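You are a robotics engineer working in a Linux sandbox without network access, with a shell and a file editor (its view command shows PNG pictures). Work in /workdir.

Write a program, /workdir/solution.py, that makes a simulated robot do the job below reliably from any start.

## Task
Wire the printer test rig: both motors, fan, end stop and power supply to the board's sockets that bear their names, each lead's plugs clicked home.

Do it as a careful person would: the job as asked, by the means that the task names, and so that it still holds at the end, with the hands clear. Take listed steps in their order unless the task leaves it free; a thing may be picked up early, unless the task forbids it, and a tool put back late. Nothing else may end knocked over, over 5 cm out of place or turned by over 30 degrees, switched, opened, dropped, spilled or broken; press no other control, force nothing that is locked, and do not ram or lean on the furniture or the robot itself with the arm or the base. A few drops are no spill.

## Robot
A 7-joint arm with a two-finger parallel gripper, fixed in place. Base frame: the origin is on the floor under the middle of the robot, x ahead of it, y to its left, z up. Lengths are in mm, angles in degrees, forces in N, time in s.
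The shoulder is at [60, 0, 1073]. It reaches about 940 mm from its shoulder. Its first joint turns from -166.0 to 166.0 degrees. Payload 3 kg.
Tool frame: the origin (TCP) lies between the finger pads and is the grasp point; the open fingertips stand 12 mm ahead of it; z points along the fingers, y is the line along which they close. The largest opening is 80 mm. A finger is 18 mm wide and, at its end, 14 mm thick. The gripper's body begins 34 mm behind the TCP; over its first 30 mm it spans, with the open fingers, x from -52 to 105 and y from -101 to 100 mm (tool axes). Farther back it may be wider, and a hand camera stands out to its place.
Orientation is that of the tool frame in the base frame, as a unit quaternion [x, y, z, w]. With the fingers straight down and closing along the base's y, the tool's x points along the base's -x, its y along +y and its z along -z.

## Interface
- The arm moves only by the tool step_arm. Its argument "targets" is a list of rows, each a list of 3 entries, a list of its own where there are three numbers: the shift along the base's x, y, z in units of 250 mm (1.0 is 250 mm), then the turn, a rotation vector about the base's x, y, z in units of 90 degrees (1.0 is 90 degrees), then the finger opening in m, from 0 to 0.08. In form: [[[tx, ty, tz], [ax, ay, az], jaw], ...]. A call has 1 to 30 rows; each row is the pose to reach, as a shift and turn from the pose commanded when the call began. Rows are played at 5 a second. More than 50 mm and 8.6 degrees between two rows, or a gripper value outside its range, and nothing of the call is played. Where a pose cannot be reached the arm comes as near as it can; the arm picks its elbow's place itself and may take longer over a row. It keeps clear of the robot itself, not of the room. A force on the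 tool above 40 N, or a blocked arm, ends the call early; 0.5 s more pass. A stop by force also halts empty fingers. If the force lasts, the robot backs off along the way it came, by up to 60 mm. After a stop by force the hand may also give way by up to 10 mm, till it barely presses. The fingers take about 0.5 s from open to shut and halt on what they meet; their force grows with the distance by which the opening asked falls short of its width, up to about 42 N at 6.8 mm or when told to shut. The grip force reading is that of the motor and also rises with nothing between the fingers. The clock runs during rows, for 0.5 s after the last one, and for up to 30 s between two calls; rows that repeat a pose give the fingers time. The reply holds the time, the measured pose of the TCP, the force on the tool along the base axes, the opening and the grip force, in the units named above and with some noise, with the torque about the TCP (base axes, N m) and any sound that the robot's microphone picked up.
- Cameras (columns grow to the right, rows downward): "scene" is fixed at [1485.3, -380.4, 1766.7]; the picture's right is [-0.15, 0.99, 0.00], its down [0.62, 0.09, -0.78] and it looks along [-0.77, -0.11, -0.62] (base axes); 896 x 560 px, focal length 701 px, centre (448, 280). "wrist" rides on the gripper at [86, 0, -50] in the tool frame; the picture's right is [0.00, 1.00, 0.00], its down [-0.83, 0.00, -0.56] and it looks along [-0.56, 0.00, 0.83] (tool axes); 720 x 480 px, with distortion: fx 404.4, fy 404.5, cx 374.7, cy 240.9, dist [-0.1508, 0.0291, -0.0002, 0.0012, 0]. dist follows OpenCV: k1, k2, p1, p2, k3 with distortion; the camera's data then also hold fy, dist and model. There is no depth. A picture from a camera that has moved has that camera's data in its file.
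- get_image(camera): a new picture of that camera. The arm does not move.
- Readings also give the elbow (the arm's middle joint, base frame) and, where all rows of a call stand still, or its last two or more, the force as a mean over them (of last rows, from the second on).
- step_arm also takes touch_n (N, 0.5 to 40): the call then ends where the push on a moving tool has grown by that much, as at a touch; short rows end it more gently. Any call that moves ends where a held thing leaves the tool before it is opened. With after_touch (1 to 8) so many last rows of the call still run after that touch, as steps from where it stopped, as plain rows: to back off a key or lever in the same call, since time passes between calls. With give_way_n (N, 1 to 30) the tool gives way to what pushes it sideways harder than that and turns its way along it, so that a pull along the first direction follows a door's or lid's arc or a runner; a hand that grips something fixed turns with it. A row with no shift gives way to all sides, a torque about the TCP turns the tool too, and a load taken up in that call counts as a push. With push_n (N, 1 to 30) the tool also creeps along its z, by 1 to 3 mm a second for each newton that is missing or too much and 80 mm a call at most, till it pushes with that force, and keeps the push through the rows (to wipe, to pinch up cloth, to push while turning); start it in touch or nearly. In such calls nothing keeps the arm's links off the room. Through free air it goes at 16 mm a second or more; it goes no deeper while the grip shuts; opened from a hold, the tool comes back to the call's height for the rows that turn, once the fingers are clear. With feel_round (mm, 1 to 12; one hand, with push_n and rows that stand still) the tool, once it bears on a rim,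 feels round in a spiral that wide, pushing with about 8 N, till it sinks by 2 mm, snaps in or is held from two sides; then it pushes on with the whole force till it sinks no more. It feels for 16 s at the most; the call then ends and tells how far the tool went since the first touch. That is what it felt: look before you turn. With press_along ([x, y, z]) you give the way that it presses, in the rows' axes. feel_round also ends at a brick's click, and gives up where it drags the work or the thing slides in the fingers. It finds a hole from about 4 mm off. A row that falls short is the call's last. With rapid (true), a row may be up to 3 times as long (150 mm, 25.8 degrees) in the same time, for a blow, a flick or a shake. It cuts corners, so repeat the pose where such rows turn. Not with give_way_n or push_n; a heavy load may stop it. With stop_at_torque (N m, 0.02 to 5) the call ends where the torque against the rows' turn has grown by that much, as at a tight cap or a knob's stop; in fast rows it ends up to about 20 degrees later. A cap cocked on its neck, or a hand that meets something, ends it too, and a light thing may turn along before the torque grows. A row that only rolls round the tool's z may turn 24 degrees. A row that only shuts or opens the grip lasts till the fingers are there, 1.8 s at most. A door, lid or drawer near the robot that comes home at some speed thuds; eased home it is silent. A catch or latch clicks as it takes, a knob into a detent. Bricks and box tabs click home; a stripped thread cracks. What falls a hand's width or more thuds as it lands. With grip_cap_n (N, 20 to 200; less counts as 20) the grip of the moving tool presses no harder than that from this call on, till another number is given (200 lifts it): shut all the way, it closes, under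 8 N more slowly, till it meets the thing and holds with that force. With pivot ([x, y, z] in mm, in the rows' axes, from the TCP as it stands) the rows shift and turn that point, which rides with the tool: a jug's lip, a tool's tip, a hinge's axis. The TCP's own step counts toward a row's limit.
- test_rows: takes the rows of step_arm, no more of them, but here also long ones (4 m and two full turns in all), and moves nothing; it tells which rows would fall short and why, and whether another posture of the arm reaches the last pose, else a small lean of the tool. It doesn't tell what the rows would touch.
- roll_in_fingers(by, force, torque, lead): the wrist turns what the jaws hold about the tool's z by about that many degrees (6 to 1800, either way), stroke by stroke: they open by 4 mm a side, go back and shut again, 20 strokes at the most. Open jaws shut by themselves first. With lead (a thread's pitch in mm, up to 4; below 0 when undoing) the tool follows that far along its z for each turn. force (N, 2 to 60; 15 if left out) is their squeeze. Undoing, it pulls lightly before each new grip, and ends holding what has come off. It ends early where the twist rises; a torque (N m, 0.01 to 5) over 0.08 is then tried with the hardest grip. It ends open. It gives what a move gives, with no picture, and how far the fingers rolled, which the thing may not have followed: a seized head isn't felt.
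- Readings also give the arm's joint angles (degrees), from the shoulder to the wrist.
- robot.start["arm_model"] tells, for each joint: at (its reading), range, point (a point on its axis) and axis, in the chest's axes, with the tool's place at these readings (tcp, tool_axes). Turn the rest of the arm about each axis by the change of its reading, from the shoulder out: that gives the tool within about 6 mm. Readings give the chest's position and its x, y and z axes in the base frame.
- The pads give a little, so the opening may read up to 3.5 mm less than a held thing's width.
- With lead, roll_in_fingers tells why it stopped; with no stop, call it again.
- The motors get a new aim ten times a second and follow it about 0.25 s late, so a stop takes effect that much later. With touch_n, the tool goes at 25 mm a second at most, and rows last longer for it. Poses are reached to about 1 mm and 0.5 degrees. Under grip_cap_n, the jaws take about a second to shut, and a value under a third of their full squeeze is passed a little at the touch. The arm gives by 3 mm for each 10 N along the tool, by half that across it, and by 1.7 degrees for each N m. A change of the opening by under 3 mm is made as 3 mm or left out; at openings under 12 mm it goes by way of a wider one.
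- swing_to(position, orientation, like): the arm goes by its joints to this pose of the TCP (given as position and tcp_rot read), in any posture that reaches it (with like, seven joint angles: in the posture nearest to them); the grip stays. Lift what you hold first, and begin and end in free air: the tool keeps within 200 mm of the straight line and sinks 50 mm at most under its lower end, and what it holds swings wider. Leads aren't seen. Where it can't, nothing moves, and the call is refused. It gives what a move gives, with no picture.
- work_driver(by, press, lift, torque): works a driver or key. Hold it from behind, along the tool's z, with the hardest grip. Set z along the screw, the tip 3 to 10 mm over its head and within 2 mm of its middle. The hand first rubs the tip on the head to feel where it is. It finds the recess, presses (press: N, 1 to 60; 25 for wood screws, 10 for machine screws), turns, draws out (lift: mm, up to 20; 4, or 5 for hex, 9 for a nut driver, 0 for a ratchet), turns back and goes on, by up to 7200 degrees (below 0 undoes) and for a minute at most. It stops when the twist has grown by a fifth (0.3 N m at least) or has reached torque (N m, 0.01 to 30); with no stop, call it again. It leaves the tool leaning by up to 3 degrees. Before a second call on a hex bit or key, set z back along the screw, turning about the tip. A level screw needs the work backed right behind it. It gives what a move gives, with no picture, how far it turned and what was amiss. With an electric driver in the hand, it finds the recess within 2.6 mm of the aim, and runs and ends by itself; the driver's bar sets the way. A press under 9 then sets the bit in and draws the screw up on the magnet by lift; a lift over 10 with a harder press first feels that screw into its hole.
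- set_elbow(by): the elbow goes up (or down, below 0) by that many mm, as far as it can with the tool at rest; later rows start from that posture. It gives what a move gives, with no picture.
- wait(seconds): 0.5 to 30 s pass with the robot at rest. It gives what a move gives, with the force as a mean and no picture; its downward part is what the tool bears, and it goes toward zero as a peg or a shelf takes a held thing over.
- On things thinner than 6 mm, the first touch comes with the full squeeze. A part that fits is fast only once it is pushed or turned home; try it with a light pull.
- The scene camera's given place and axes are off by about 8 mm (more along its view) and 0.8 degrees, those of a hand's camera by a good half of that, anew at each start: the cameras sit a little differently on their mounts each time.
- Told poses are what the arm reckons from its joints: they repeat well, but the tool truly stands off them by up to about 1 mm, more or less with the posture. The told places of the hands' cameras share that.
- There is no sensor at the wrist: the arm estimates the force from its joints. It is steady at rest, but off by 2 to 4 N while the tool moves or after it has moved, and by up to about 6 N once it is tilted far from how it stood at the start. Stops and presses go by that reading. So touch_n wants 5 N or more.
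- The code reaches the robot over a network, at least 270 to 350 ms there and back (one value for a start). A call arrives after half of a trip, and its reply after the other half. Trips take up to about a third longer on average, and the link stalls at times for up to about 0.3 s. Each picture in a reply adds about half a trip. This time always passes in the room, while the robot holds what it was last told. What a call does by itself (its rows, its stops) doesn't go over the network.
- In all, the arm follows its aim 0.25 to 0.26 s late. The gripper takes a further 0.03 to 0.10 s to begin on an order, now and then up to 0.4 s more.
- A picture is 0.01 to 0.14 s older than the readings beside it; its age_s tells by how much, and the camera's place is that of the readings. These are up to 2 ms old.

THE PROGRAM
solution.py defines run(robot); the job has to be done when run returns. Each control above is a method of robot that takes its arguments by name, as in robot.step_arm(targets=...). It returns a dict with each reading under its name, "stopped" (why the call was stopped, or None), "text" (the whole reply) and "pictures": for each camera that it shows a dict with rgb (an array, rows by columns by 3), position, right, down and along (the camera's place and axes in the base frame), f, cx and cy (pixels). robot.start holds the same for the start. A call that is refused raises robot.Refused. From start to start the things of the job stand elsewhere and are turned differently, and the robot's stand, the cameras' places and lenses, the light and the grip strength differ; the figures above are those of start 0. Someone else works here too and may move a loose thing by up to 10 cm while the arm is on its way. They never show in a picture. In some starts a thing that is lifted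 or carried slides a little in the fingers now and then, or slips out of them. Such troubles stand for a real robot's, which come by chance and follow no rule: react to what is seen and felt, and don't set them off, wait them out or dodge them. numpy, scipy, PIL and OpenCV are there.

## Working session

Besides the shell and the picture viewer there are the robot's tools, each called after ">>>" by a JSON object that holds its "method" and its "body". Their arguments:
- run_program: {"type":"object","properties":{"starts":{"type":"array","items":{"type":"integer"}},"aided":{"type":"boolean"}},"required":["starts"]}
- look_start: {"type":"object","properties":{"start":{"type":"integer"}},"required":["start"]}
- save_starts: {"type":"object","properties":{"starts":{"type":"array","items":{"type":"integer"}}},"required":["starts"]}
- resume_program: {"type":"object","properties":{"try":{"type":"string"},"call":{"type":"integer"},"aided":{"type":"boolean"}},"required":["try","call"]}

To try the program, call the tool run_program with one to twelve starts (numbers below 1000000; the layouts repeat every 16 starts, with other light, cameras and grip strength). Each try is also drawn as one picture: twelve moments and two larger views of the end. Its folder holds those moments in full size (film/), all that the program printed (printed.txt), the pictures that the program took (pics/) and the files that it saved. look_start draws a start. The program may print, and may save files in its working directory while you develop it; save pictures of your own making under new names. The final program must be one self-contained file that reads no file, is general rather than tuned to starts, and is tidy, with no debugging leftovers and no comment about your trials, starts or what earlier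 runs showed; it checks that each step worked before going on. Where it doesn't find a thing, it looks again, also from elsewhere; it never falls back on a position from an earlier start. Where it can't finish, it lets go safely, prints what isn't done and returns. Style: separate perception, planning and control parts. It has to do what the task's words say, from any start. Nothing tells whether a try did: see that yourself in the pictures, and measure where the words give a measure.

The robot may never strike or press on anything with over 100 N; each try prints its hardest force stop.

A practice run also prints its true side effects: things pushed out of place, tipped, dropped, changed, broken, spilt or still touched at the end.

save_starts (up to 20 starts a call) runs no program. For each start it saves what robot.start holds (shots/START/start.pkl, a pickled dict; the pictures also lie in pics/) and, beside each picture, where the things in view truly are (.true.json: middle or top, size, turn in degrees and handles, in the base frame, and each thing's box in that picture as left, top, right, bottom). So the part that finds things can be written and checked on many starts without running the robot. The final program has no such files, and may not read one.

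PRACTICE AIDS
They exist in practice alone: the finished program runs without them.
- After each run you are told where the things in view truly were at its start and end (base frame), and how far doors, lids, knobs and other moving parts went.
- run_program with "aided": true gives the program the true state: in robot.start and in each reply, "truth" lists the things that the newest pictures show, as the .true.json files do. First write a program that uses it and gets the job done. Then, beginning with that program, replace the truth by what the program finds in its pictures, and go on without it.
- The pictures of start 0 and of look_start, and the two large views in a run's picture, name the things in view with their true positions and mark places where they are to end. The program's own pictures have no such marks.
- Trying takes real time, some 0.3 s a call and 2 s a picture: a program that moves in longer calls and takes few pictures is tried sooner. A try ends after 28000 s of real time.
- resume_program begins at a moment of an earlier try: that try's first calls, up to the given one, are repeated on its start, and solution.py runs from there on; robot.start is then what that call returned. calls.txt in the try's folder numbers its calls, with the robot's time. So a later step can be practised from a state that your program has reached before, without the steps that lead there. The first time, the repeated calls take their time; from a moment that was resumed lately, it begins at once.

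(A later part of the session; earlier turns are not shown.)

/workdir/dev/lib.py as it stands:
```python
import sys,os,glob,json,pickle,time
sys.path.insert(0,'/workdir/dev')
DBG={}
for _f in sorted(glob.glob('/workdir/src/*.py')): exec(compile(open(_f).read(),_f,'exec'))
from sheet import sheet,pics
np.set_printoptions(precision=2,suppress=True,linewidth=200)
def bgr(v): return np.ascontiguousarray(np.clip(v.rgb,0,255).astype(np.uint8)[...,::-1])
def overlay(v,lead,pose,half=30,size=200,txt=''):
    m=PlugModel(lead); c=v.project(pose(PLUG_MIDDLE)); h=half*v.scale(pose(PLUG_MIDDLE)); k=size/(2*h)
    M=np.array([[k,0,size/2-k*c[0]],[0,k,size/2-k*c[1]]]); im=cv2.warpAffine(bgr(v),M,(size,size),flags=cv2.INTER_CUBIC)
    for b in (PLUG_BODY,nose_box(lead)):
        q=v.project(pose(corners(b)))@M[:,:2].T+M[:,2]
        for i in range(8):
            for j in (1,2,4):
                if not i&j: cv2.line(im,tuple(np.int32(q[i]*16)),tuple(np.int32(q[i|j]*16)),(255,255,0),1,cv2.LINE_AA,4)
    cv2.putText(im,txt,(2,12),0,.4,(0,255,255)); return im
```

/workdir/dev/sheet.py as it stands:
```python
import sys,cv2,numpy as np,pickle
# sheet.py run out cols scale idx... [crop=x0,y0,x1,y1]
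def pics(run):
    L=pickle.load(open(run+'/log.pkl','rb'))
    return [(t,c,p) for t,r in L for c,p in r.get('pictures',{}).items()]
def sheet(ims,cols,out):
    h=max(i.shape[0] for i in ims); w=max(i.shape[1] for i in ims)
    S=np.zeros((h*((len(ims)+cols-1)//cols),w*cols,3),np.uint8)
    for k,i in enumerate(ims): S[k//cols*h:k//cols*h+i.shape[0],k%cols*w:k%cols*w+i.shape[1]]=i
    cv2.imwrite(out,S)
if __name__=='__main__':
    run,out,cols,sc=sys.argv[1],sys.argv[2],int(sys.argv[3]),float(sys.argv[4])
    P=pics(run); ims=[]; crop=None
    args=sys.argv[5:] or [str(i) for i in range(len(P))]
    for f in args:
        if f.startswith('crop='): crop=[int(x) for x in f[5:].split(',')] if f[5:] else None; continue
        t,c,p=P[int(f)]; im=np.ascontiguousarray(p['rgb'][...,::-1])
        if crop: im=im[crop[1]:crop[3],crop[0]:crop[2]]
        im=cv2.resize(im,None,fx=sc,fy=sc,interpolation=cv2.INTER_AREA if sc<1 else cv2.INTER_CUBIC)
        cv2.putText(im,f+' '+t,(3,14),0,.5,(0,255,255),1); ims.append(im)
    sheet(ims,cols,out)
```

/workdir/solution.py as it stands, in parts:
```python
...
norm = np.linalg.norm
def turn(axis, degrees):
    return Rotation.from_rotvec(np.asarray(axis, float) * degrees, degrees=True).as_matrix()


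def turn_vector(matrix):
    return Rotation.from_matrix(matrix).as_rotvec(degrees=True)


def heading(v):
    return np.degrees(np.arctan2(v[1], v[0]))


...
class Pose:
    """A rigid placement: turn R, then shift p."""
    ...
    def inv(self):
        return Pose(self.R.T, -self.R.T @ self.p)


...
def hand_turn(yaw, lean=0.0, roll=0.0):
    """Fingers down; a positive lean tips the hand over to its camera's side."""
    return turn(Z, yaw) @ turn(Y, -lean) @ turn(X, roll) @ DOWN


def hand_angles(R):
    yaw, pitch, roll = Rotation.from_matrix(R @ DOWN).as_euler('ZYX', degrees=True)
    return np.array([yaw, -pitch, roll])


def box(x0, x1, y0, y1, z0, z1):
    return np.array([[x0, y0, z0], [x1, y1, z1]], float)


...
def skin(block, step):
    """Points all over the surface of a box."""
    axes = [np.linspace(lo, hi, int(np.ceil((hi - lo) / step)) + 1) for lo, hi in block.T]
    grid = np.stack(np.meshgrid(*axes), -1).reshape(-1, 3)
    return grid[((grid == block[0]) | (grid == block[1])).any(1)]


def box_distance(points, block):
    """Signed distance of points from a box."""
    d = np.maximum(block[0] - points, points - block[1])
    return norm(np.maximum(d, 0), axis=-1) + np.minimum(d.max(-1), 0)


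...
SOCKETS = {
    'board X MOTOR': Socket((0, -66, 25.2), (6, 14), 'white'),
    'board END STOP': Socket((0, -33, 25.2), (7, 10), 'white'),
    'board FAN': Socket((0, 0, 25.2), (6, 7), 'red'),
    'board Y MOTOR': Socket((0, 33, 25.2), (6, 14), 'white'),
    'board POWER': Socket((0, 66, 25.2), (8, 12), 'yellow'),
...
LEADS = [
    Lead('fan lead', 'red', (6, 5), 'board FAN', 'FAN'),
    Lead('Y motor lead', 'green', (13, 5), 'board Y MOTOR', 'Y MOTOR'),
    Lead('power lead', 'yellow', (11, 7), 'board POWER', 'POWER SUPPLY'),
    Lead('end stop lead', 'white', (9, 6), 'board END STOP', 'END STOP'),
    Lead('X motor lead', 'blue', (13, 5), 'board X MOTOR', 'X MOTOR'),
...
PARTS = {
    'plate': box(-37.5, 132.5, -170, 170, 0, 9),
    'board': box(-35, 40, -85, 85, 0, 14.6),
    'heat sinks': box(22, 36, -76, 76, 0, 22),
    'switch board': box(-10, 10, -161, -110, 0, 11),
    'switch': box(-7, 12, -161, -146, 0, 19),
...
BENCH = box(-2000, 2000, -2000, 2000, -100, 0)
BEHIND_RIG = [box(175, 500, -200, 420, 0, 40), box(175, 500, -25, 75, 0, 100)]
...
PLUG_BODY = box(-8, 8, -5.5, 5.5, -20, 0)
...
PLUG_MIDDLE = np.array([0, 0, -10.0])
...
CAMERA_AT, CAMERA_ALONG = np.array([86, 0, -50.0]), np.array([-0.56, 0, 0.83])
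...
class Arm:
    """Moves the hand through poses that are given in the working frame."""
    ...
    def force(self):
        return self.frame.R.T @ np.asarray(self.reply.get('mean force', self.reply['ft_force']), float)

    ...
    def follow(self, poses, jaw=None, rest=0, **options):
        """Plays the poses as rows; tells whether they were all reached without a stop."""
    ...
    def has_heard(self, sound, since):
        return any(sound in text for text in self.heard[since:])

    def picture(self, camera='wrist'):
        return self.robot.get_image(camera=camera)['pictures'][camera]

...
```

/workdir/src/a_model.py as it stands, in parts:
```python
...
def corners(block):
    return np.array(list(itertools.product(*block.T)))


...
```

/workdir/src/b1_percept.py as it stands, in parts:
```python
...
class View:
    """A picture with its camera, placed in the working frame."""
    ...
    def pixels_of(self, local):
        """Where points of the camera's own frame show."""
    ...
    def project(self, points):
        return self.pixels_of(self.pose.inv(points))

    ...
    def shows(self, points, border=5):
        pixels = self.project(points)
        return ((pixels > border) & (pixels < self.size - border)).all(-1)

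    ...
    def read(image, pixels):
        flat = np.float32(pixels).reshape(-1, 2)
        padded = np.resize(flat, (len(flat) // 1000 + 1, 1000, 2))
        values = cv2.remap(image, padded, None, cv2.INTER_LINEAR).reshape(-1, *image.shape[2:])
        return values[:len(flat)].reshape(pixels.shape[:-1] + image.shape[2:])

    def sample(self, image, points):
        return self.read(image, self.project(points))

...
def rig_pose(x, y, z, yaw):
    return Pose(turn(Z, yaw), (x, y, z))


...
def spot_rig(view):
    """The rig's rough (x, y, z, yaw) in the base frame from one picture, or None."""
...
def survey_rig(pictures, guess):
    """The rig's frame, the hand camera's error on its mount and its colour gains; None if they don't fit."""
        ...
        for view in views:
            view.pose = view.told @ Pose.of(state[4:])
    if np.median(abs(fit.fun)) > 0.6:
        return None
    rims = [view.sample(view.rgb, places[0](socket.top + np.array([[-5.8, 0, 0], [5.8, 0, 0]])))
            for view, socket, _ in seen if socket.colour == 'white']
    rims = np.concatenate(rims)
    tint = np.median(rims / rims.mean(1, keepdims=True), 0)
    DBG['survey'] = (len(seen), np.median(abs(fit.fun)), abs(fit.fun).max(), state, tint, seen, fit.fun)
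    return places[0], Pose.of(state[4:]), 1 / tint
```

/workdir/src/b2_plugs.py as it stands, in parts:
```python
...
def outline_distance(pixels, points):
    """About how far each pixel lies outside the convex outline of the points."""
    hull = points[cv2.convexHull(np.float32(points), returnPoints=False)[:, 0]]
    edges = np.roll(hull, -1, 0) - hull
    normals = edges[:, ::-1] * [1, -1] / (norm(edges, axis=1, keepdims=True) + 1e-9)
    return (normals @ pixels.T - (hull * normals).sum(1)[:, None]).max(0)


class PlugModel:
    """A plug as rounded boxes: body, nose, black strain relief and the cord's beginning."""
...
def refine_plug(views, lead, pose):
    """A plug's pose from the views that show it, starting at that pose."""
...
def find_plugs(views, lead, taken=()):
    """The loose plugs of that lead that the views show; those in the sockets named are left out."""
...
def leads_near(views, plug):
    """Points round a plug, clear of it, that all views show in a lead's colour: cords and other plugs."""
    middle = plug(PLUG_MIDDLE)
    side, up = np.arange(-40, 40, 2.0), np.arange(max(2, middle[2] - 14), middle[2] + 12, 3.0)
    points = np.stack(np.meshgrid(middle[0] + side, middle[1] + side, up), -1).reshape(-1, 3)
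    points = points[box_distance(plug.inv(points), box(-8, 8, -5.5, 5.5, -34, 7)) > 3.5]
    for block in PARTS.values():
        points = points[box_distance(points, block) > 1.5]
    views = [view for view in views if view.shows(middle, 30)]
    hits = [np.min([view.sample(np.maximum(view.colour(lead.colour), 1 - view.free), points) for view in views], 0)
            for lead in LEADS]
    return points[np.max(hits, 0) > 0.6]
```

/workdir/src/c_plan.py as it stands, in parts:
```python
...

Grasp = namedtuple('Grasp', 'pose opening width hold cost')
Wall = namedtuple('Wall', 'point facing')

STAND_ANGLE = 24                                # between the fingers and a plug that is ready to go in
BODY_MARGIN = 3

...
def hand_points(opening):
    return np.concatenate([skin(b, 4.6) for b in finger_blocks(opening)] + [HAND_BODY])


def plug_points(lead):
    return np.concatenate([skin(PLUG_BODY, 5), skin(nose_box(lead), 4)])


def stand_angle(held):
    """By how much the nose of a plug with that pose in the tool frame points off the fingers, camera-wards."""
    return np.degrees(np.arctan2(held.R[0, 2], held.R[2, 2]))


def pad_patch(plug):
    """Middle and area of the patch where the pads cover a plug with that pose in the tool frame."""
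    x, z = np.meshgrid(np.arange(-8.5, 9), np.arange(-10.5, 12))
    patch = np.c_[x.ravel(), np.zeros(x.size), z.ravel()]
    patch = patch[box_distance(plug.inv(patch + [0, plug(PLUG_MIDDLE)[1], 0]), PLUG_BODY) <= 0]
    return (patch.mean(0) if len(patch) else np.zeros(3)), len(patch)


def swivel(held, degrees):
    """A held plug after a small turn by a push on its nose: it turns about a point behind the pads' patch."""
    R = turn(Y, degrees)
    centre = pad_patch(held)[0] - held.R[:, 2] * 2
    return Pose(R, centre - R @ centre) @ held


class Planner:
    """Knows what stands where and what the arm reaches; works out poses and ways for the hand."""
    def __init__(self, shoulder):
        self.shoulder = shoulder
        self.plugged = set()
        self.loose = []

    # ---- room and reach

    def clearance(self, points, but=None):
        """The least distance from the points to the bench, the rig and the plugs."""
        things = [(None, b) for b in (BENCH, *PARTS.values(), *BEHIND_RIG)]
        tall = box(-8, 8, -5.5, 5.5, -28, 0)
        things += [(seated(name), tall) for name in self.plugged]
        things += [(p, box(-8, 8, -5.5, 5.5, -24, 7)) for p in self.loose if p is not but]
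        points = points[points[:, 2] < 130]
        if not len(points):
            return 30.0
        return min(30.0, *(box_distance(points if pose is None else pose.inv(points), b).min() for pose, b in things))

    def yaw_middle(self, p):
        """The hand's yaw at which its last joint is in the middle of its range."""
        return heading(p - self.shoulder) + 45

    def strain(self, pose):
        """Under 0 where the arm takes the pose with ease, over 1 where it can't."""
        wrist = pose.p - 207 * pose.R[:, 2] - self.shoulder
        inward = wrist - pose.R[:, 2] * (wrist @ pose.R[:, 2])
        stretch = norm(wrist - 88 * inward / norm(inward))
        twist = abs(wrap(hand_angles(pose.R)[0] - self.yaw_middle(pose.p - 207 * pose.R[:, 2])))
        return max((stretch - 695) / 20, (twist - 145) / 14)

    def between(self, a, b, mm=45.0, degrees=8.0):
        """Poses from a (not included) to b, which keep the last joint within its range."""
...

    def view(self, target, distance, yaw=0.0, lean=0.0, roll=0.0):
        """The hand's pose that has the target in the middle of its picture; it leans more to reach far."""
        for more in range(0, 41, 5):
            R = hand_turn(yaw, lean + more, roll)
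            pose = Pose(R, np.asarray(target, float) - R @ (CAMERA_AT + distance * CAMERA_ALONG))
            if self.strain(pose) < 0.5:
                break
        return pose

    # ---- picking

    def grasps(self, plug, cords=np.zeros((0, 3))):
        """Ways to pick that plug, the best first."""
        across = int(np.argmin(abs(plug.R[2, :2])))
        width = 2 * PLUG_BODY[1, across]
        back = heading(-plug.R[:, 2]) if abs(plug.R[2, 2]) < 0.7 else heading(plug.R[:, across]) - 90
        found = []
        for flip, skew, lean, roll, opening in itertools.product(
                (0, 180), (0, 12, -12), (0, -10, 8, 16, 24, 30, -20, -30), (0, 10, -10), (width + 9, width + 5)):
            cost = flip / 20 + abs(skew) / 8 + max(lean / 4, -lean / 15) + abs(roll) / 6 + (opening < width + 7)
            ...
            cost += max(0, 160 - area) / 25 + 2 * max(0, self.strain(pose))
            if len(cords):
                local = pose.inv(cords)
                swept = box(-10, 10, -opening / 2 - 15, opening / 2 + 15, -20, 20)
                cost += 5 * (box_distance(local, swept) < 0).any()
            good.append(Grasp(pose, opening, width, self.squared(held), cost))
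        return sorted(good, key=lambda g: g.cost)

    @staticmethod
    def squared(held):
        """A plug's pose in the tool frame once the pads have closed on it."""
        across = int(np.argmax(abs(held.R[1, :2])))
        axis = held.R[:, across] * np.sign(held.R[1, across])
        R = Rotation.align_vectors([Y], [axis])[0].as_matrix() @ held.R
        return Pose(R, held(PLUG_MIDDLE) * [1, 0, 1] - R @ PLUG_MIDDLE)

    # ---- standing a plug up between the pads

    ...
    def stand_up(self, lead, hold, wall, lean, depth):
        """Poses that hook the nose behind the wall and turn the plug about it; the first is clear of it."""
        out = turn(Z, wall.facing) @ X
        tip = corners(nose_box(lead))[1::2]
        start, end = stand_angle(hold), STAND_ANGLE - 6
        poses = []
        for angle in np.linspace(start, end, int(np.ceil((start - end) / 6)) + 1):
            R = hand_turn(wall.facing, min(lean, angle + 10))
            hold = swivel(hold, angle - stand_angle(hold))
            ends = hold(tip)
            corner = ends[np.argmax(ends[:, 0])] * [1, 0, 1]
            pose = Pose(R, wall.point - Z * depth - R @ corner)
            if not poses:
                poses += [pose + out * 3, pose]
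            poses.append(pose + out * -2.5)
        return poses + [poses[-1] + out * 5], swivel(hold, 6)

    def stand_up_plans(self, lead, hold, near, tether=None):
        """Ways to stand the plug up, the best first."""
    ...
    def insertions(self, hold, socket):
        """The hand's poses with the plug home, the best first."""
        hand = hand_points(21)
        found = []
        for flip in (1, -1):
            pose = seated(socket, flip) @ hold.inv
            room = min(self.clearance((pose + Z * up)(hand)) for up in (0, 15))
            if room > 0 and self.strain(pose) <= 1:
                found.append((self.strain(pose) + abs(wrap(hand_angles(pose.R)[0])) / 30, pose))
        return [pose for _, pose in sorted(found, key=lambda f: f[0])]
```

View /workdir/v/a.png

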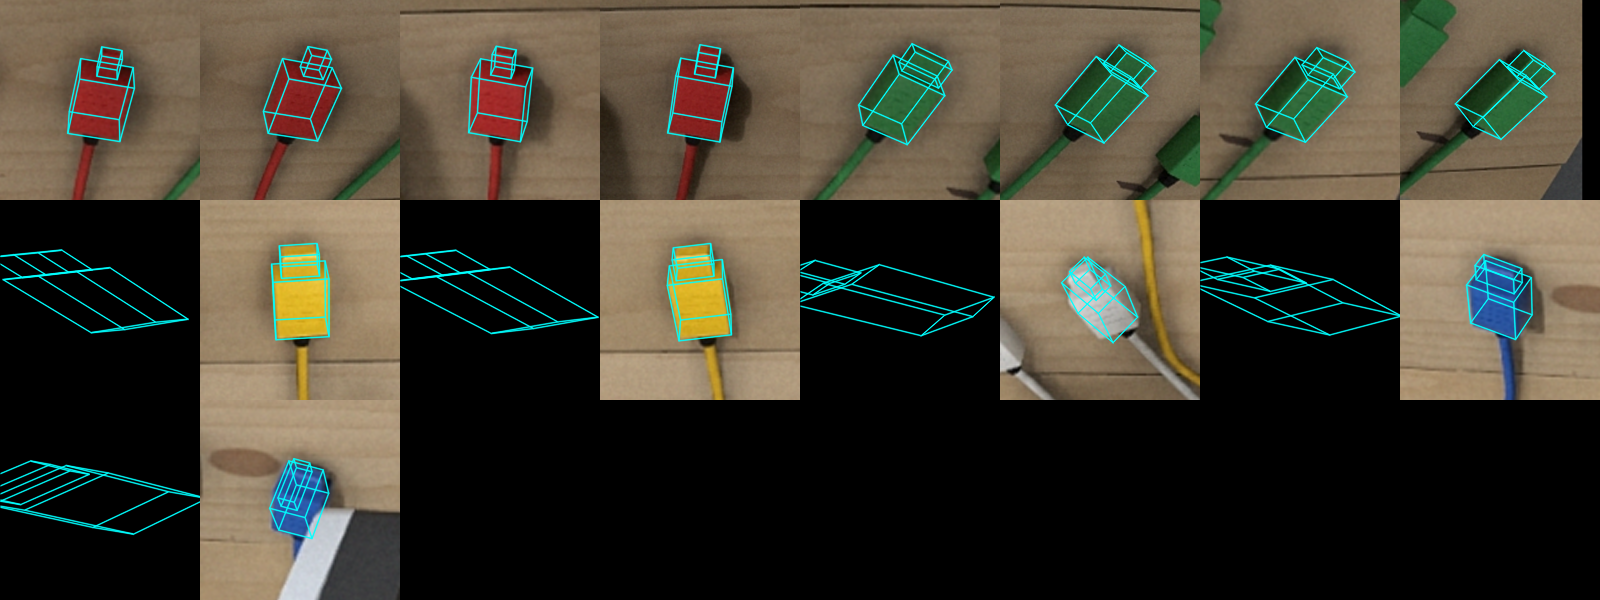

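```bash
cd /workdir && cat > src/b3_held.py <<'E'


# ---- a plug between the pads

def held_outline(view, tool, model, held, width):
    """Points on a held plug's outline (tool frame), their outward directions in the picture and their radii."""
    cores = held(model.cores[:3])
    outlines = view.project(tool(cores))
    scale = view.scale(tool(held.p))
    rows = []
    for k, (core, outline) in enumerate(zip(cores, outlines)):
        order = cv2.convexHull(np.float32(outline), returnPoints=False)[:, 0]
        for i, j in zip(order, np.roll(order, -1)):
            edge = outline[j] - outline[i]
            along = np.linspace(0.08, 0.92, int(norm(edge) / 4) + 1)[:, None]
            if len(along) < 2:
                continue
            normal = edge[::-1] * [1, -1] / norm(edge)
            pixels = outline[i] + along * edge + normal * model.radii[k] * scale
            bare = np.all([outline_distance(pixels, outlines[m]) > (model.radii[m] + 0.4) * scale
                           for m in range(3) if m != k], 0)
            rows += [(*point, *normal, model.radii[k]) for point in (core[i] + along * (core[j] - core[i]))[bare]]
    rows = np.array(rows)
    pinched = (abs(rows[:, 0]) < 9) & (rows[:, 2] < 12)
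    half = np.where(pinched, width / 2 - rows[:, 5], np.inf)
    rows[:, 1] = np.clip(rows[:, 1], -half, half)
    return rows[:, :3], rows[:, 3:5], rows[:, 5]


def slipped(held, x, y, z, degrees):
    """A held plug after a shift and a turn about its middle."""
    R = turn(Y, degrees)
    middle = held(PLUG_MIDDLE)
    return Pose(R, middle + [x, y, z] - R @ middle) @ held


def find_held(view, tool, lead, expected, width, doubt):
    """The pose of the plug in the tool frame, which may be off the expected one by about doubt (mm)."""
    model = PlugModel(lead)
    light = np.sqrt(view.rgb + 8)

    def edge_strength(sigma):
        soft = cv2.GaussianBlur(light, (0, 0), sigma)
        slopes = np.dstack([cv2.Sobel(soft, cv2.CV_32F, 1, 0), cv2.Sobel(soft, cv2.CV_32F, 0, 1)]) * sigma / 8

        def across(pixels, normals):
            return norm(view.read(slopes[..., :3].copy(), pixels) * normals[..., :1]
                        + view.read(slopes[..., 3:].copy(), pixels) * normals[..., 1:], axis=-1)
        return across

    def shown(points, normals, radii):
        local = view.pose.inv(tool(points))
        return view.pixels_of(local) + normals * (radii * view.focal[0] / local[..., 2])[..., None]

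    across, colour = edge_strength(1.6), view.colour(lead.colour)
    shifts = np.stack(np.meshgrid(np.arange(-9, 9.1, 0.75), (-0.5, 0, 0.5), np.arange(-9, 9.1, 0.75)), -1).reshape(-1, 1, 3)
    inside = np.concatenate([skin(box(-5, 5, -3, 3, -17, -3), 5), skin(box(-1, 1, -1, 1, 1, 5), 2)])
    best = []
    for degrees in np.arange(-36, 37, 4):
        held = slipped(expected, 0, 0, 0, degrees)
        points, normals, radii = held_outline(view, tool, model, held, width)
        strength = across(shown(points + shifts, normals, radii), normals)
        score = np.mean(strength / (strength + 0.35), 1) + 0.25 * view.sample(colour, tool(held(inside) + shifts)).mean(1)
        score -= 0.012 * np.log1p((norm(shifts[:, 0], axis=1) ** 2 + (degrees / 4) ** 2) / doubt ** 2)
        best.append((score.max(), *shifts[np.argmax(score), 0], degrees))
    state = np.array(max(best)[1:])

    across, steps = edge_strength(0.9), np.arange(-3, 3.01, 0.25)
    for _ in range(3):
        held = slipped(expected, *state)
        points, normals, radii = held_outline(view, tool, model, held, width)
        pixels = shown(points, normals, radii)
        strength = across(pixels[:, None] + steps[:, None] * normals[:, None], normals[:, None])
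        peak = np.argmax(strength * (1 - 0.03 * steps ** 2), 1)
        height = strength[np.arange(len(peak)), peak]
        weight = (abs(steps[peak]) < 2.9) * height / (height + 0.3)
        edges, own = pixels + steps[peak, None] * normals, held.inv(points)

        def misses(s):
            off = ((shown(slipped(expected, *s)(own), normals, radii) - edges) * normals).sum(1)
            return np.r_[off * weight, s / [doubt, 1, doubt, 4 * doubt] * 0.5]

        fit = least_squares(misses, state, loss='soft_l1', f_scale=0.4)
        state = fit.x
    on_edges = (abs(fit.fun[:-4]) < 0.8 * weight) & (height > 0.15)
    return Sighting(slipped(expected, *state), on_edges.mean())
E
python3 - <<'E'
s=open('/workdir/src/c_plan.py').read()
s=s.replace("""        self.plugged = set()
        self.loose = []
""","""        self.plugged = set()
""")
a=s.index("    def clearance("); b=s.index("    def yaw_middle")
s=s[:a]+'''    def clearance(self, points):
        """The least distance from the points to the bench, the rig and the plugs that are in."""
        blocks = [BENCH, *PARTS.values(), *BEHIND_RIG]
        for name in self.plugged:
            blocks += [box(-5.5, 5.5, -8, 8, 0, 20) + SOCKETS[name].top, box(-3, 3, -3, 3, 20, 29) + SOCKETS[name].top]
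        points = points[points[:, 2] < 130]
        if not len(points):
            return 30.0
        low, high = points.min(0) - 30, points.max(0) + 30
        near = [b for b in blocks if (b[0] < high).all() and (b[1] > low).all()]
        return min([30.0] + [box_distance(points[points[:, 2] < b[1, 2] + 30], b).min(initial=30) for b in near])

'''+s[b:]
s=s.replace("return max((stretch - 695) / 20, (twist - 145) / 14)","return max((stretch - 695) / 20, (250 - stretch) / 25, (twist - 145) / 14)")
s=s.replace("""it leans more to reach far.\"\"\"
        for more in range(0, 41, 5):
            R = hand_turn(yaw, lean + more, roll)
            pose = Pose(R, np.asarray(target, float) - R @ (CAMERA_AT + distance * CAMERA_ALONG))
            if self.strain(pose) < 0.5:
                break
        return pose
""","""it leans as its reach asks.\"\"\"
        turns = [hand_turn(yaw, lean + more) for more in sorted(range(-30, 41, 5), key=abs)]
        poses = [Pose(R, np.asarray(target, float) - R @ (CAMERA_AT + distance * CAMERA_ALONG)) for R in turns]
        return min(poses, key=lambda pose: max(0.0, self.strain(pose)))
""").replace("yaw=0.0, lean=0.0, roll=0.0):\n        \"\"\"The hand's","yaw=0.0, lean=0.0):\n        \"\"\"The hand's")
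a=s.index("    def grasps("); b=s.index("    @staticmethod\n    def squared")
s=s[:a]+'''    def grasp(self, plug, others):
        """The best way to pick that plug with the points of other leads about, or None."""
        yaws = heading(-plug.R[:, 2]) + np.arange(0, 360, 12)
        choices = []
        for (yaw, lean, roll), R in zip(GRASP_ANGLES + [yaws[0], 0, 0], turn(Z, yaws[0]) @ GRASP_TURNS):
            held = R.T @ plug.R
            across = int(np.argmax(abs(held[1, :2])))
            skew = np.degrees(np.arccos(min(1.0, abs(held[1, across]))))
            angle = stand_angle(Pose(held))
            if skew > 36 or abs(angle) > 125:
                continue
            work = 0.0 if READY[0] <= angle <= READY[1] else 1.5 + max(0, angle - 90) / 5 if 0 < angle < 106 else 10.0
            choices.append((work + (skew / 12) ** 2 + abs(lean) / 30 + abs(roll) / 10 + 2 * across, R, across, skew))
        best = None
        for cost, R, across, skew in sorted(choices, key=lambda choice: choice[0]):
            if best and cost >= best.cost:
                break
            width = 2 * PLUG_BODY[1, across]
            for spare, more in ((10, 0.0), (5.5, 1.0)):
                grasp = self.grasp_with(plug, R, width, width + spare + skew / 3, others)
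                if grasp and (not best or cost + more + grasp.cost < best.cost):
                    best = grasp._replace(cost=cost + more + grasp.cost)
        return best

    def grasp_with(self, plug, R, width, opening, others):
        """The deepest grasp with the hand so turned; its cost is that of its flaws."""
        pose = Pose(R, plug([0, 0, -13]) - R[:, 2] * 5)
        if self.strain(pose) > 1:
            return None
        hand = hand_points(opening)
        for _ in range(5):
            missing = 1.0 - self.clearance(pose(hand))
            if missing < 0.05:
                break
            pose = pose + R[:, 2] * -max(0.4, missing)
        held = self.squared(pose.inv @ plug)
        area = pad_patch(held)[1]
        if missing >= 0.05 or area < 80 or min(self.clearance((pose + R[:, 2] * -up)(hand)) for up in (8, 18, 35)) < 0.9:
            return None
        in_the_way = (box_distance(pose.inv(others), box(-10, 10, -opening / 2 - 15, opening / 2 + 15, -25, 16)) < 0).sum()
        cost = max(0, 140 - area) / 12 + 2 * max(0, self.strain(pose)) + min(12, np.sqrt(in_the_way))
        return Grasp(pose, opening, width, held, cost)

'''+s[b:]
s=s.replace("Grasp = namedtuple('Grasp', 'pose opening width hold cost')","Grasp = namedtuple('Grasp', 'pose opening width held cost')")
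s=s.replace("STAND_ANGLE = 24                                # between the fingers and a plug that is ready to go in\nBODY_MARGIN = 3","""STAND_ANGLE = 26                                # between the fingers and a plug that has been stood up
READY = (14, 36)                                # the range of that angle in which a plug can go in
BODY_MARGIN = 3
GRASP_ANGLES = np.array(list(itertools.product(range(0, 360, 10), (-30, -20, -10, 0, 8, 16, 24, 32), (-16, -8, 0, 8, 16))))
GRASP_TURNS = np.array([hand_turn(*angles) for angles in GRASP_ANGLES])""")
s=s.replace("""        yaws = heading(-plug.R[:, 2]) + np.arange(0, 360, 12)
        choices = []
        for (yaw, lean, roll), R in zip(GRASP_ANGLES + [yaws[0], 0, 0], turn(Z, yaws[0]) @ GRASP_TURNS):""","""        choices = []
        for (_, lean, roll), R in zip(GRASP_ANGLES, turn(Z, heading(-plug.R[:, 2])) @ GRASP_TURNS):""")
s=s.replace("start, end = stand_angle(hold), STAND_ANGLE - 6","start, end = stand_angle(hold), STAND_ANGLE").replace("min(lean, angle + 10)","min(lean, angle + 4)").replace("swivel(hold, 6)","hold")
s=s.replace("hold","held")
s=s.replace("hand = hand_points(21)","hand = hand_points(20)")
open('/workdir/src/c_plan.py','w').write(s)
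E
cat > src/e_job.py <<'E'


class Setback(Exception):
    """A step didn't work; the job may go on with another try."""


class Job:
    def __init__(self, robot):
        self.arm = Arm(robot)
        model = robot.start['arm_model']
        self.plan = Planner(np.add(robot.start['chest position'], model['point'][1]))
        self.mount, self.gains = Pose(), np.ones(3)
        self.load = np.zeros((0, 3))            # points of the plug in the hand

    # ---- moving and looking

    def go(self, *waypoints, mm=45.0, **options):
        poses, last = [], self.arm.aim
        for pose in waypoints:
            if norm(pose.p - last.p) + norm(pose.R - last.R) > 0.01:
                poses += self.plan.between(last, pose, mm)
            last = pose
        return self.arm.follow(poses, **options)

    def travel(self, goal, least=0.0, **options):
        """Goes there over whatever stands between, and no lower than least on the way."""
        points = np.concatenate([hand_points(max(self.arm.width, options.get('jaw', 0))), self.load])
        if not self.go(*self.plan.way(self.arm.aim, goal, points, least), **options):
            raise Setback('the arm was stopped on its way')

    def view(self):
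        arm = self.arm
        return View(arm.picture(), arm.frame, self.mount, self.gains, (arm.pose, arm.width))

    def look(self, target, distance=250):
        """Three views of a place, side by side."""
        middle = self.plan.view(target, distance)
        poses = sorted((middle + Y * side for side in (-75, 0, 75)), key=lambda pose: norm(pose.p - self.arm.aim.p))
        if norm(poses[0].p - middle.p) < 1:
            poses = [poses[1], poses[0], poses[2]]
        views = []
        for pose in poses:
            self.travel(pose, least=pose.p[2], jaw=80)
            views.append(self.view())
        return views

    # ---- the rig

    def find_rig(self):
        arm, plan = self.arm, self.plan
        shoulder = plan.shoulder
        lookouts = [Pose(hand_turn(yaw), turn(Z, yaw) @ [reach, 0, BENCH_HEIGHT + 370])
                    for reach in (520, 420) for yaw in (0, -35, 35, -70, 70)]
        for lookout in [None] + lookouts:
            if lookout:
                self.go(lookout)
            guess = spot_rig(View(arm.picture() if lookout else arm.robot.start['pictures']['wrist']))
            if guess is None:
                continue
            self.work_in(rig_pose(*guess), shoulder)
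            pictures = []
            for yaw, lean, y in ((-55, 0, -20), (0, -22, 0), (55, 0, 20), (0, 15, 50), (0, 15, -50)):
                self.travel(plan.view((35, y, 30), 270, yaw, lean), jaw=80, rest=1)
                pictures.append(arm.picture())
            survey = survey_rig(pictures, guess)
            if survey:
                frame, self.mount, self.gains = survey
                return self.work_in(frame, shoulder)
            self.work_in(Pose(), shoulder)
        raise Setback('the rig was not found')

    def work_in(self, frame, shoulder):
        self.arm.work_in(frame)
        self.plan.shoulder = frame.inv(shoulder)

    # ---- one plug

    def pick(self, lead, places):
        """Picks a loose plug of the lead; gives its pose in the tool frame."""
        arm, plan = self.arm, self.plan
        for place in places:
            views = self.look(place)
            plugs = find_plugs(views, lead, plan.plugged)
            if plugs:
                break
        else:
            raise Setback('no plug was found')
        options = [(plan.grasp(s.pose, leads_near(views, s.pose)), s.pose) for s in plugs]
        options = [option for option in options if option[0]]
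        if not options:
            raise Setback('no plug can be gripped')
        grasp, plug = min(options, key=lambda option: option[0].cost)
        self.travel(grasp.pose + grasp.pose.R[:, 2] * -50, least=120, jaw=60)
        views.append(self.view())
        seen = refine_plug(views, lead, plug)
        if seen.score < 0.5:
            raise Setback('the plug has moved')
        grasp = plan.grasp_with(seen.pose, grasp.pose.R, grasp.width, grasp.opening, np.zeros((0, 3))) or grasp
        self.go(grasp.pose + grasp.pose.R[:, 2] * -20, mm=15, jaw=grasp.opening)
        self.go(grasp.pose, mm=5, touch_n=8)
        arm.follow([], jaw=0, rest=2, grip_cap_n=20)
        self.load = grasp.held(plug_points(lead))
        self.go(arm.aim + Z * 30, mm=20)
        return self.measure(lead, grasp.held, 2.0)

    def measure(self, lead, expected, doubt):
        arm = self.arm
        if arm.width < 8:
            raise Setback('the plug is not in the hand')
        seen = find_held(self.view(), arm.pose, lead, expected, arm.width, doubt)
        self.load = seen.pose(plug_points(lead))
        return seen.pose

    def stand_up(self, lead, held, near, tether=None, trail=False):
        arm, plan = self.arm, self.plan
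        plans = plan.stand_up_plans(lead, held, near, tether)
        if not plans:
            raise Setback('the plug can not be stood up')
        _, wall, poses, stood = plans[0]
        above = poses[0] + Z * 20
        if trail:
            self.lower_lead(above, np.array([20, np.sign(wall.point[1]) * 270, 0]))
        self.travel(above, mm=30)
        self.go(poses[0], mm=5, touch_n=8)
        arm.follow(poses[1:-1])
        self.go(poses[-1], poses[-1] + Z * 20, mm=10)
        return self.measure(lead, stood, 1.5)

    def lower_lead(self, goal, spot):
        """Lifts the lead by the plug in the hand, sets its other plug down at the spot and goes on to the goal."""
        arm = self.arm
        back = (goal.p - spot) * [1, 1, 0]
        low = Pose(goal.R, spot + back / norm(back) * 20 + Z * 205)
        top = Pose(goal.R, [*low.p[:2], 320])
        self.go(arm.aim + Z * max(0, 320 - arm.aim.p[2]), top, mm=35, rest=5)
        self.go(low, mm=18)
        angles = np.linspace(0, np.pi / 2, 15)[1:]
        way = goal.p - low.p
        arm.follow([low + way * [np.sin(a), np.sin(a), 1 - np.cos(a)] for a in angles])

    def insert(self, lead, held, socket, spot=None):
        arm, plan = self.arm, self.plan
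        homes = plan.insertions(held, socket)
        if not homes:
            raise Setback('the socket can not be reached with that grip')
        arm.follow([], jaw=0, grip_cap_n=200)
        if spot is not None:
            self.lower_lead(homes[0] + Z * 25, np.array(spot, float))
        self.travel(homes[0] + Z * 20, mm=30)
        held = self.measure(lead, held, 1.0)
        home = (plan.insertions(held, socket) or homes)[0]
        since = len(arm.heard)
        for dx in (0, 2.2, -2.2, 4.4, -4.4):
            self.go(home + [dx, 0, 9.5], mm=5)
            self.go(home + [dx, 0, 3], mm=2, rest=2)
            if arm.pose.p[2] - home.p[2] < 5.8 or arm.force[2] < 10:
                self.go(home + [dx, 0, -5], mm=2, rest=2)
                if arm.has_heard('snap', since):
                    break
            self.go(home + [dx, 0, 9.5], mm=5)
        else:
            raise Setback('the plug did not click home')
        arm.follow([Pose(arm.aim.R, arm.pose.p)])
        arm.follow([], jaw=arm.width + 4.5, rest=1)
        self.load = np.zeros((0, 3))
        plan.plugged.add(socket)
        self.go(arm.aim + arm.aim.R[:, 2] * -25, mm=12)
        self.go(arm.aim + Z * 90, mm=30)

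    def wire(self, lead, first, second, side, spot):
        top = {name: np.array(SOCKETS[name].top, float) for name in (first, second)}
        held = self.pick(lead, [(40, side * 300, 0), (40, side * 420, 0), (40, -side * 300, 0)])
        held = self.stand_up(lead, held, np.array([0, side * 150, 0]), trail=side < 0)
        self.insert(lead, held, first, spot)
        held = self.pick(lead, [spot])
        if not READY[0] <= stand_angle(held) <= READY[1]:
            held = self.stand_up(lead, held, (top[second] + self.arm.aim.p) / 2, top[first])
        self.insert(lead, held, second)


def run(robot):
    job = Job(robot)
    job.find_rig()
    red, green, yellow, white, blue = LEADS
    for lead, side, spot in ((red, 1, (85, 140, 41)), (green, 1, (85, 140, 41)), (yellow, -1, (0, 235, 0)),
                             (blue, -1, (0, -235, 0)), (white, -1, (-10, -215, 0))):
        job.wire(lead, lead.board, lead.device, side, spot)
E
cat > dev/hook.py <<'E'


# ---------------- development hook
import pickle,time,traceback
np.set_printoptions(precision=1,suppress=True,linewidth=220)
DBG={}; LOG=[]; G={}
def _truth(col=''):
    out=[]; F=G['job'].arm.frame
    for t in G.get('truth') or []:
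        if t['name'].endswith('plug') and t['name'].startswith(col):
            y=np.radians(t['yaw']); ti=np.radians(t['tilt']); a=np.array([np.sin(y)*np.sin(ti),-np.cos(y)*np.sin(ti),-np.cos(ti)])
            out.append((F.inv(np.array(t['centre'])+[0,0,.3])-F.R.T@a*.5,F.R.T@a,t))
    return out
def _now(): return f"[{G['n']}|{G['job'].arm.reply['time_s']:.0f}]"
class _R:
    def __init__(s,r): s.r=r; s.start=r.start
    def __getattr__(s,k):
        f=getattr(s.r,k)
        def g(**kw):
            r=f(**kw); G['n']+=1
            if k=='get_image':
                G['truth']=r.get('truth'); j=G.get('job'); p=dict(r['pictures'][kw['camera']])
                p['rgb']=cv2.imencode('.png',p['rgb'])[1]
                LOG.append(dict(pic=p,cam=kw['camera'],n=G['n'],step=G.get('step'),truth=G['truth'],tool=(j.arm.pose.R,j.arm.pose.p),width=j.arm.width,frame=(j.arm.frame.R,j.arm.frame.p),mount=(j.mount.R,j.mount.p),gains=j.gains,plugged=set(j.plan.plugged)))
            elif k=='step_arm':
                a=G['job'].arm; P=a.frame.inv(r['position']); st=r['stopped']; h=r.get('heard')
                if st or h or G.get('step','').startswith('insert') and 'mean force' in r and abs(r['mean force'][2])>4:
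                    print(f"     [{G['n']}]",P,'F',a.frame.R.T@np.array(r.get('mean force',r['ft_force'])),'w',r['width'],r['grip_force'],(st or '')[:70],h or '')
            return r
        return g
def _wrap(cls,name,after=None):
    f=getattr(cls,name) if cls else globals()[name]
    def g(*a,**k):
        old=G.get('step')
        if cls is Job and name!='measure':
            G['step']=name+' '+' '.join(x.colour if isinstance(x,Lead) else x for x in a[1:] if isinstance(x,(Lead,str))); print(_now(),G['step'])
        try: r=f(*a,**k)
        except Setback as e:
            if not hasattr(e,'said'): e.said=1; print(_now(),'  SETBACK',e)
            raise
        finally: G['step']=old
        if after: after(r,*a,**k)
        return r
    if cls: setattr(cls,name,g)
    else: globals()[name]=g
def _P(p): return (p.R,p.p)
def _plugs(r,views,lead,*a):
    LOG[-1].setdefault('plugs',[]).extend((lead.colour,_P(s.pose),s.score) for s in r)
    for s in r:
        m=s.pose(PLUG_MIDDLE); t=min(_truth(lead.colour),key=lambda t:norm(t[0]-m),default=None)
        print(f"   #{len(LOG)-1} plug",m,'dir',round(heading(s.pose.R[:,2])),'dip',round(-np.degrees(np.arcsin(s.pose.R[2,2]))),'roll',round(np.degrees(np.arctan2(abs(s.pose.R[2,0]),abs(s.pose.R[2,1])))),f'sc {s.score:.2f}',*(('err',m-t[0],round(np.degrees(np.arccos(min(1,t[1]@s.pose.R[:,2]))))) if t else ()))
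    if not r: print(f"   #{len(LOG)-1} none; truth",[t[0] for t in _truth(lead.colour)])
def _held(r,view,tool,lead,exp,width,doubt):
    LOG[-1]['held']=(lead.colour,_P(exp),_P(r.pose),doubt,r.score); m=r.pose(PLUG_MIDDLE)
    t=min(_truth(lead.colour),key=lambda t:norm(t[0]-tool.p),default=None)
    print(f"   #{len(LOG)-1} held",m,round(stand_angle(r.pose)),f'sc {r.score:.2f} w {width} exp',exp(PLUG_MIDDLE)[::2],round(stand_angle(exp)),*(('true',tool.inv(t[0]),'tilt',t[2]['tilt'],'vs',round(np.degrees(np.arccos(-(tool@r.pose).R[2,2])))) if t else ()))
def _grasp(g,pl,plug,others):
    print('   grasp',*((hand_angles(g.pose.R),g.pose.p,'open',round(g.opening),'w',g.width,'cost',round(g.cost,1),'others',len(others)) if g else (None,)))
def _walls(r,*a): print('   walls',[(round(float(c),1),w.point.round().tolist(),w.facing) for c,w,*_ in r[:2]])
_init=Job.__init__
def _i(s,r): G['job']=s; _init(s,r)
Job.__init__=_i
for _n in ('pick','stand_up','insert','put_down','unplug','relay','check'):
    if hasattr(Job,_n): _wrap(Job,_n)
_wrap(Job,'find_rig',lambda r,j:print('   rig',j.arm.frame.p,round(heading(j.arm.frame.R[:,0]),2),'mount',j.mount.p,np.round(turn_vector(j.mount.R),2).tolist(),np.round(j.gains,2).tolist()))
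_wrap(None,'find_plugs',_plugs); _wrap(None,'find_held',_held); _wrap(Planner,'grasp',_grasp); _wrap(Planner,'stand_up_plans',_walls)
_run=run
def run(robot):
    G['n']=0; t=time.process_time()
    try: _run(_R(robot))
    except Exception: traceback.print_exc(limit=-2)
    finally:
        _R(robot).get_image(camera='scene')
        pickle.dump(LOG,open('log.pkl','wb')); print('cpu',round(time.process_time()-t),'\n'+'.'*DOTS)
DOTS=0
E
cat > dev/mk.sh <<'E'
#!/bin/bash
cd /workdir; if [ "$1" = final ]; then cat src/*.py > solution.py; else cat src/*.py dev/hook.py $1 > solution.py; fi; python3 -c "exec(open('solution.py').read())" && wc -l solution.py
E
chmod +x dev/mk.sh; dev/mk.sh; cat > dev/t4.py <<'E'
from lib import *
import lib
P=pics('runs/003_start4')
rig,mount,gains=survey_rig([P[i][2] for i in range(14)],np.array([520,0,880,1.]))
pl=Planner(rig.inv([60,0,1073]))
V=[View(P[i][2],rig,mount,gains) for i in (14,15,16)]
for f in find_plugs(V,LEADS[0]):
    t=time.time(); g=pl.grasp(f.pose,leads_near(V,f.pose)); print(hand_angles(g.pose.R),g.pose.p,g.cost,time.time()-t, g.held(PLUG_MIDDLE))
    t=time.time(); r=pl.stand_up_plans(LEADS[0],g.held,np.zeros(3)); print(time.time()-t,r[0][3](PLUG_MIDDLE),stand_angle(r[0][3]))
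ims=[]
for run,idx,exp in (('009',(4,5,6),((3,7.5,90),(-2,9,35),(-2,9,35))),('011',(4,5,6,25),((3,11,98),(-4,14,24),(-4,14,24),(-4,14,24)))):
    L=pickle.load(open(f'runs/{run}_start4/log.pkl','rb'))
    for i,e in zip(idx,exp):
        r=L[i][1]; tool=rig.inv@Pose(np.eye(3),[513.8,-3.9,880])@Pose(*r['tcp']); v=View(r['pictures']['wrist'],rig,mount,gains)
        R=turn(Y,e[2])@turn(Z,90); H=Pose(R,np.array([e[0],0,e[1]])-R@PLUG_MIDDLE)
        t=time.time(); s=find_held(v,tool,LEADS[0],H,15.4,2); print(s.pose(PLUG_MIDDLE),stand_angle(s.pose),s.score,time.time()-t)
        ims.append(overlay(v,LEADS[0],tool@s.pose,25,380))
sheet(ims,4,'v/a.png')
E
python3 dev/t4.py
```

```text
1221 solution.py
[-12.93  -0.     0.  ] [ 37.25 259.63  13.  ] 6.52620414074384 0.6557877063751221 [3.  0.  7.3]
0.5931532382965088 [-0.55  0.   11.28] 26.0
[-32.41  -0.     0.  ] [ 27.04 212.8   13.  ] 9.278534349634722 1.4048564434051514 [2.82 0.   7.67]
0.631511926651001 [-0.88  0.   11.56] 26.0
[1.81 1.13 7.08] 91.77834715358497 0.5901639344262295 0.6577796936035156
[-2.75  0.91  8.9 ] 20.867734131917686 0.5555555555555556 0.6443724632263184
[-3.28  1.05  9.86] 38.818392760947454 0.6986301369863014 0.6476185321807861
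[5.27 1.24 9.89] 101.4796614161482 0.6346153846153846 0.56825852394104
[-2.36  1.01 13.  ] -2.4554863169261787 0.4307692307692308 0.6347751617431641
[-6.34  0.27 16.18] 20.796408488240406 0.5857142857142857 0.6754183769226074
[-8.08  0.7  20.08] 35.39115341784812 0.7878787878787878 0.645653486251831
```

View /workdir/v/a.png

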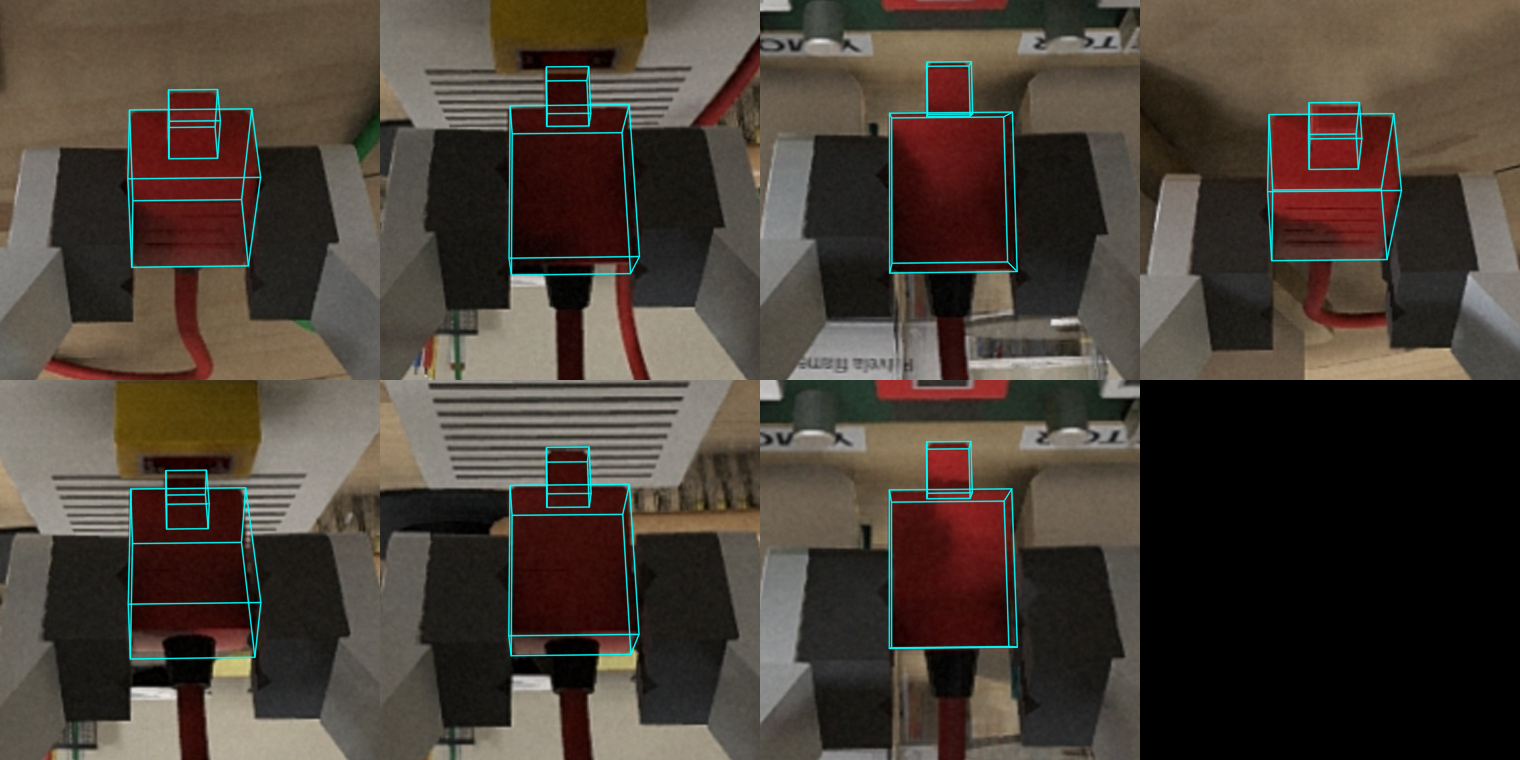

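```bash
cd /workdir && python3 - <<'E'
s=open('src/b3_held.py').read()
s=s.replace("    rows[:, 1] = np.clip(rows[:, 1], -half, half)","    middle = held(PLUG_MIDDLE)[1]\n    rows[:, 1] = np.clip(rows[:, 1], middle - half, middle + half)")
s=s.replace("""    shifts = np.stack(np.meshgrid(np.arange(-9, 9.1, 0.75), (-0.5, 0, 0.5), np.arange(-9, 9.1, 0.75)), -1).reshape(-1, 1, 3)
""","""    shifts = np.stack(np.meshgrid(np.arange(-9, 9.1, 1.0), np.arange(-1.5, 1.6, 0.5), np.arange(-9, 9.1, 0.75)), -1)
    shifts = shifts.reshape(-1, 1, 3)
""").replace("s / [doubt, 1, doubt, 4 * doubt] * 0.5","s / [doubt, 2, doubt, 4 * doubt] * 0.5")
open('src/b3_held.py','w').write(s)
s=open('src/b2_plugs.py').read()
a=s.index("    views = [view for view in views if view.shows(middle, 30)]")
s=s[:a]+'''    views = [view for view in views if view.shows(middle, 30)]
    for view in views:
        own = view.project(plug(corners(box(-8, 8, -5.5, 5.5, -20, 7))))
        points = points[outline_distance(view.project(points), own) > view.scale(middle)]
    hits = [np.min([view.sample(np.maximum(view.colour(lead.colour), 1 - view.free), points) for view in views], 0)
            for lead in LEADS]
    return points[np.max(hits, 0) > 0.6]
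'''
open('src/b2_plugs.py','w').write(s)
s=open('src/b1_percept.py').read()
s=s.replace("    DBG['survey'] = (len(seen), np.median(abs(fit.fun)), abs(fit.fun).max(), state, tint, seen, fit.fun)\n","")
open('src/b1_percept.py','w').write(s)
E
cat >> dev/lib.py <<'E'
def load(run):
    run=sorted(glob.glob(f'/workdir/runs/{int(run):03d}_*'))[0]; L=pickle.load(open(run+'/log.pkl','rb'))
    return L
def vw(e):
    p=dict(e['pic']); p['rgb']=cv2.imdecode(p['rgb'],1)
    if e['cam']=='scene': return View(p,Pose(*e['frame']))
    return View(p,Pose(*e['frame']),Pose(*e['mount']),e['gains'],(Pose(*e['tool']),e['width']))
LEAD={l.colour:l for l in LEADS}
E
cat > dev/sh.py <<'E'
# sh.py run cols scale idx...   (h = all held overlays, p = all plug overlays)
from lib import *
L=load(sys.argv[1]); cols=int(sys.argv[2]); sc=float(sys.argv[3]); ims=[]
for a in sys.argv[4:]:
    if a=='h':
        for i,e in enumerate(L):
            if 'held' in e: c,ex,p,d,s=e['held']; ims.append(overlay(vw(e),LEAD[c],Pose(*e['tool'])@Pose(*p),25,int(300*sc),f'{i} {s:.2f} {stand_angle(Pose(*p)):.0f}'))
    elif a=='p':
        for i,e in enumerate(L):
            for c,p,s in e.get('plugs',[]): ims.append(overlay(vw(L[i-1]),LEAD[c],Pose(*p),40,int(300*sc),f'{i} {s:.2f}'))
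    else:
        e=L[int(a)]; v=vw(e); im=bgr(v)
        if e['cam']=='scene':
            c=v.project(np.array([30,0,30.])).astype(int); im=cv2.resize(cv2.getRectSubPix(im,(360,240),(float(c[0]),float(c[1]))),(720,480),interpolation=cv2.INTER_CUBIC)
        im=cv2.resize(im,None,fx=sc,fy=sc,interpolation=cv2.INTER_AREA if sc<1 else cv2.INTER_CUBIC); cv2.putText(im,f"{a} {e['step']}",(3,14),0,.5,(0,255,255)); ims.append(im)
sheet(ims,cols,'/workdir/v/a.png')
E
python3 dev/t4.py | head -4; dev/mk.sh; wc -l src/*
```

```text
[-12.93  -0.     0.  ] [ 37.25 259.63  13.  ] 1.5262041407438394 0.05413317680358887 [3.  0.  7.3]
0.5943782329559326 [-0.55  0.   11.28] 26.0
[-32.41  -0.     0.  ] [ 27.04 212.8   13.  ] 4.278534349634721 0.3716928958892822 [2.82 0.   7.67]
0.6838066577911377 [-0.88  0.   11.56] 26.0
1225 solution.py
  175 src/a_model.py
  204 src/b1_percept.py
  205 src/b2_plugs.py
   88 src/b3_held.py
  229 src/c_plan.py
   62 src/d_ctrl.py
  187 src/e_job.py
 1150 total
```

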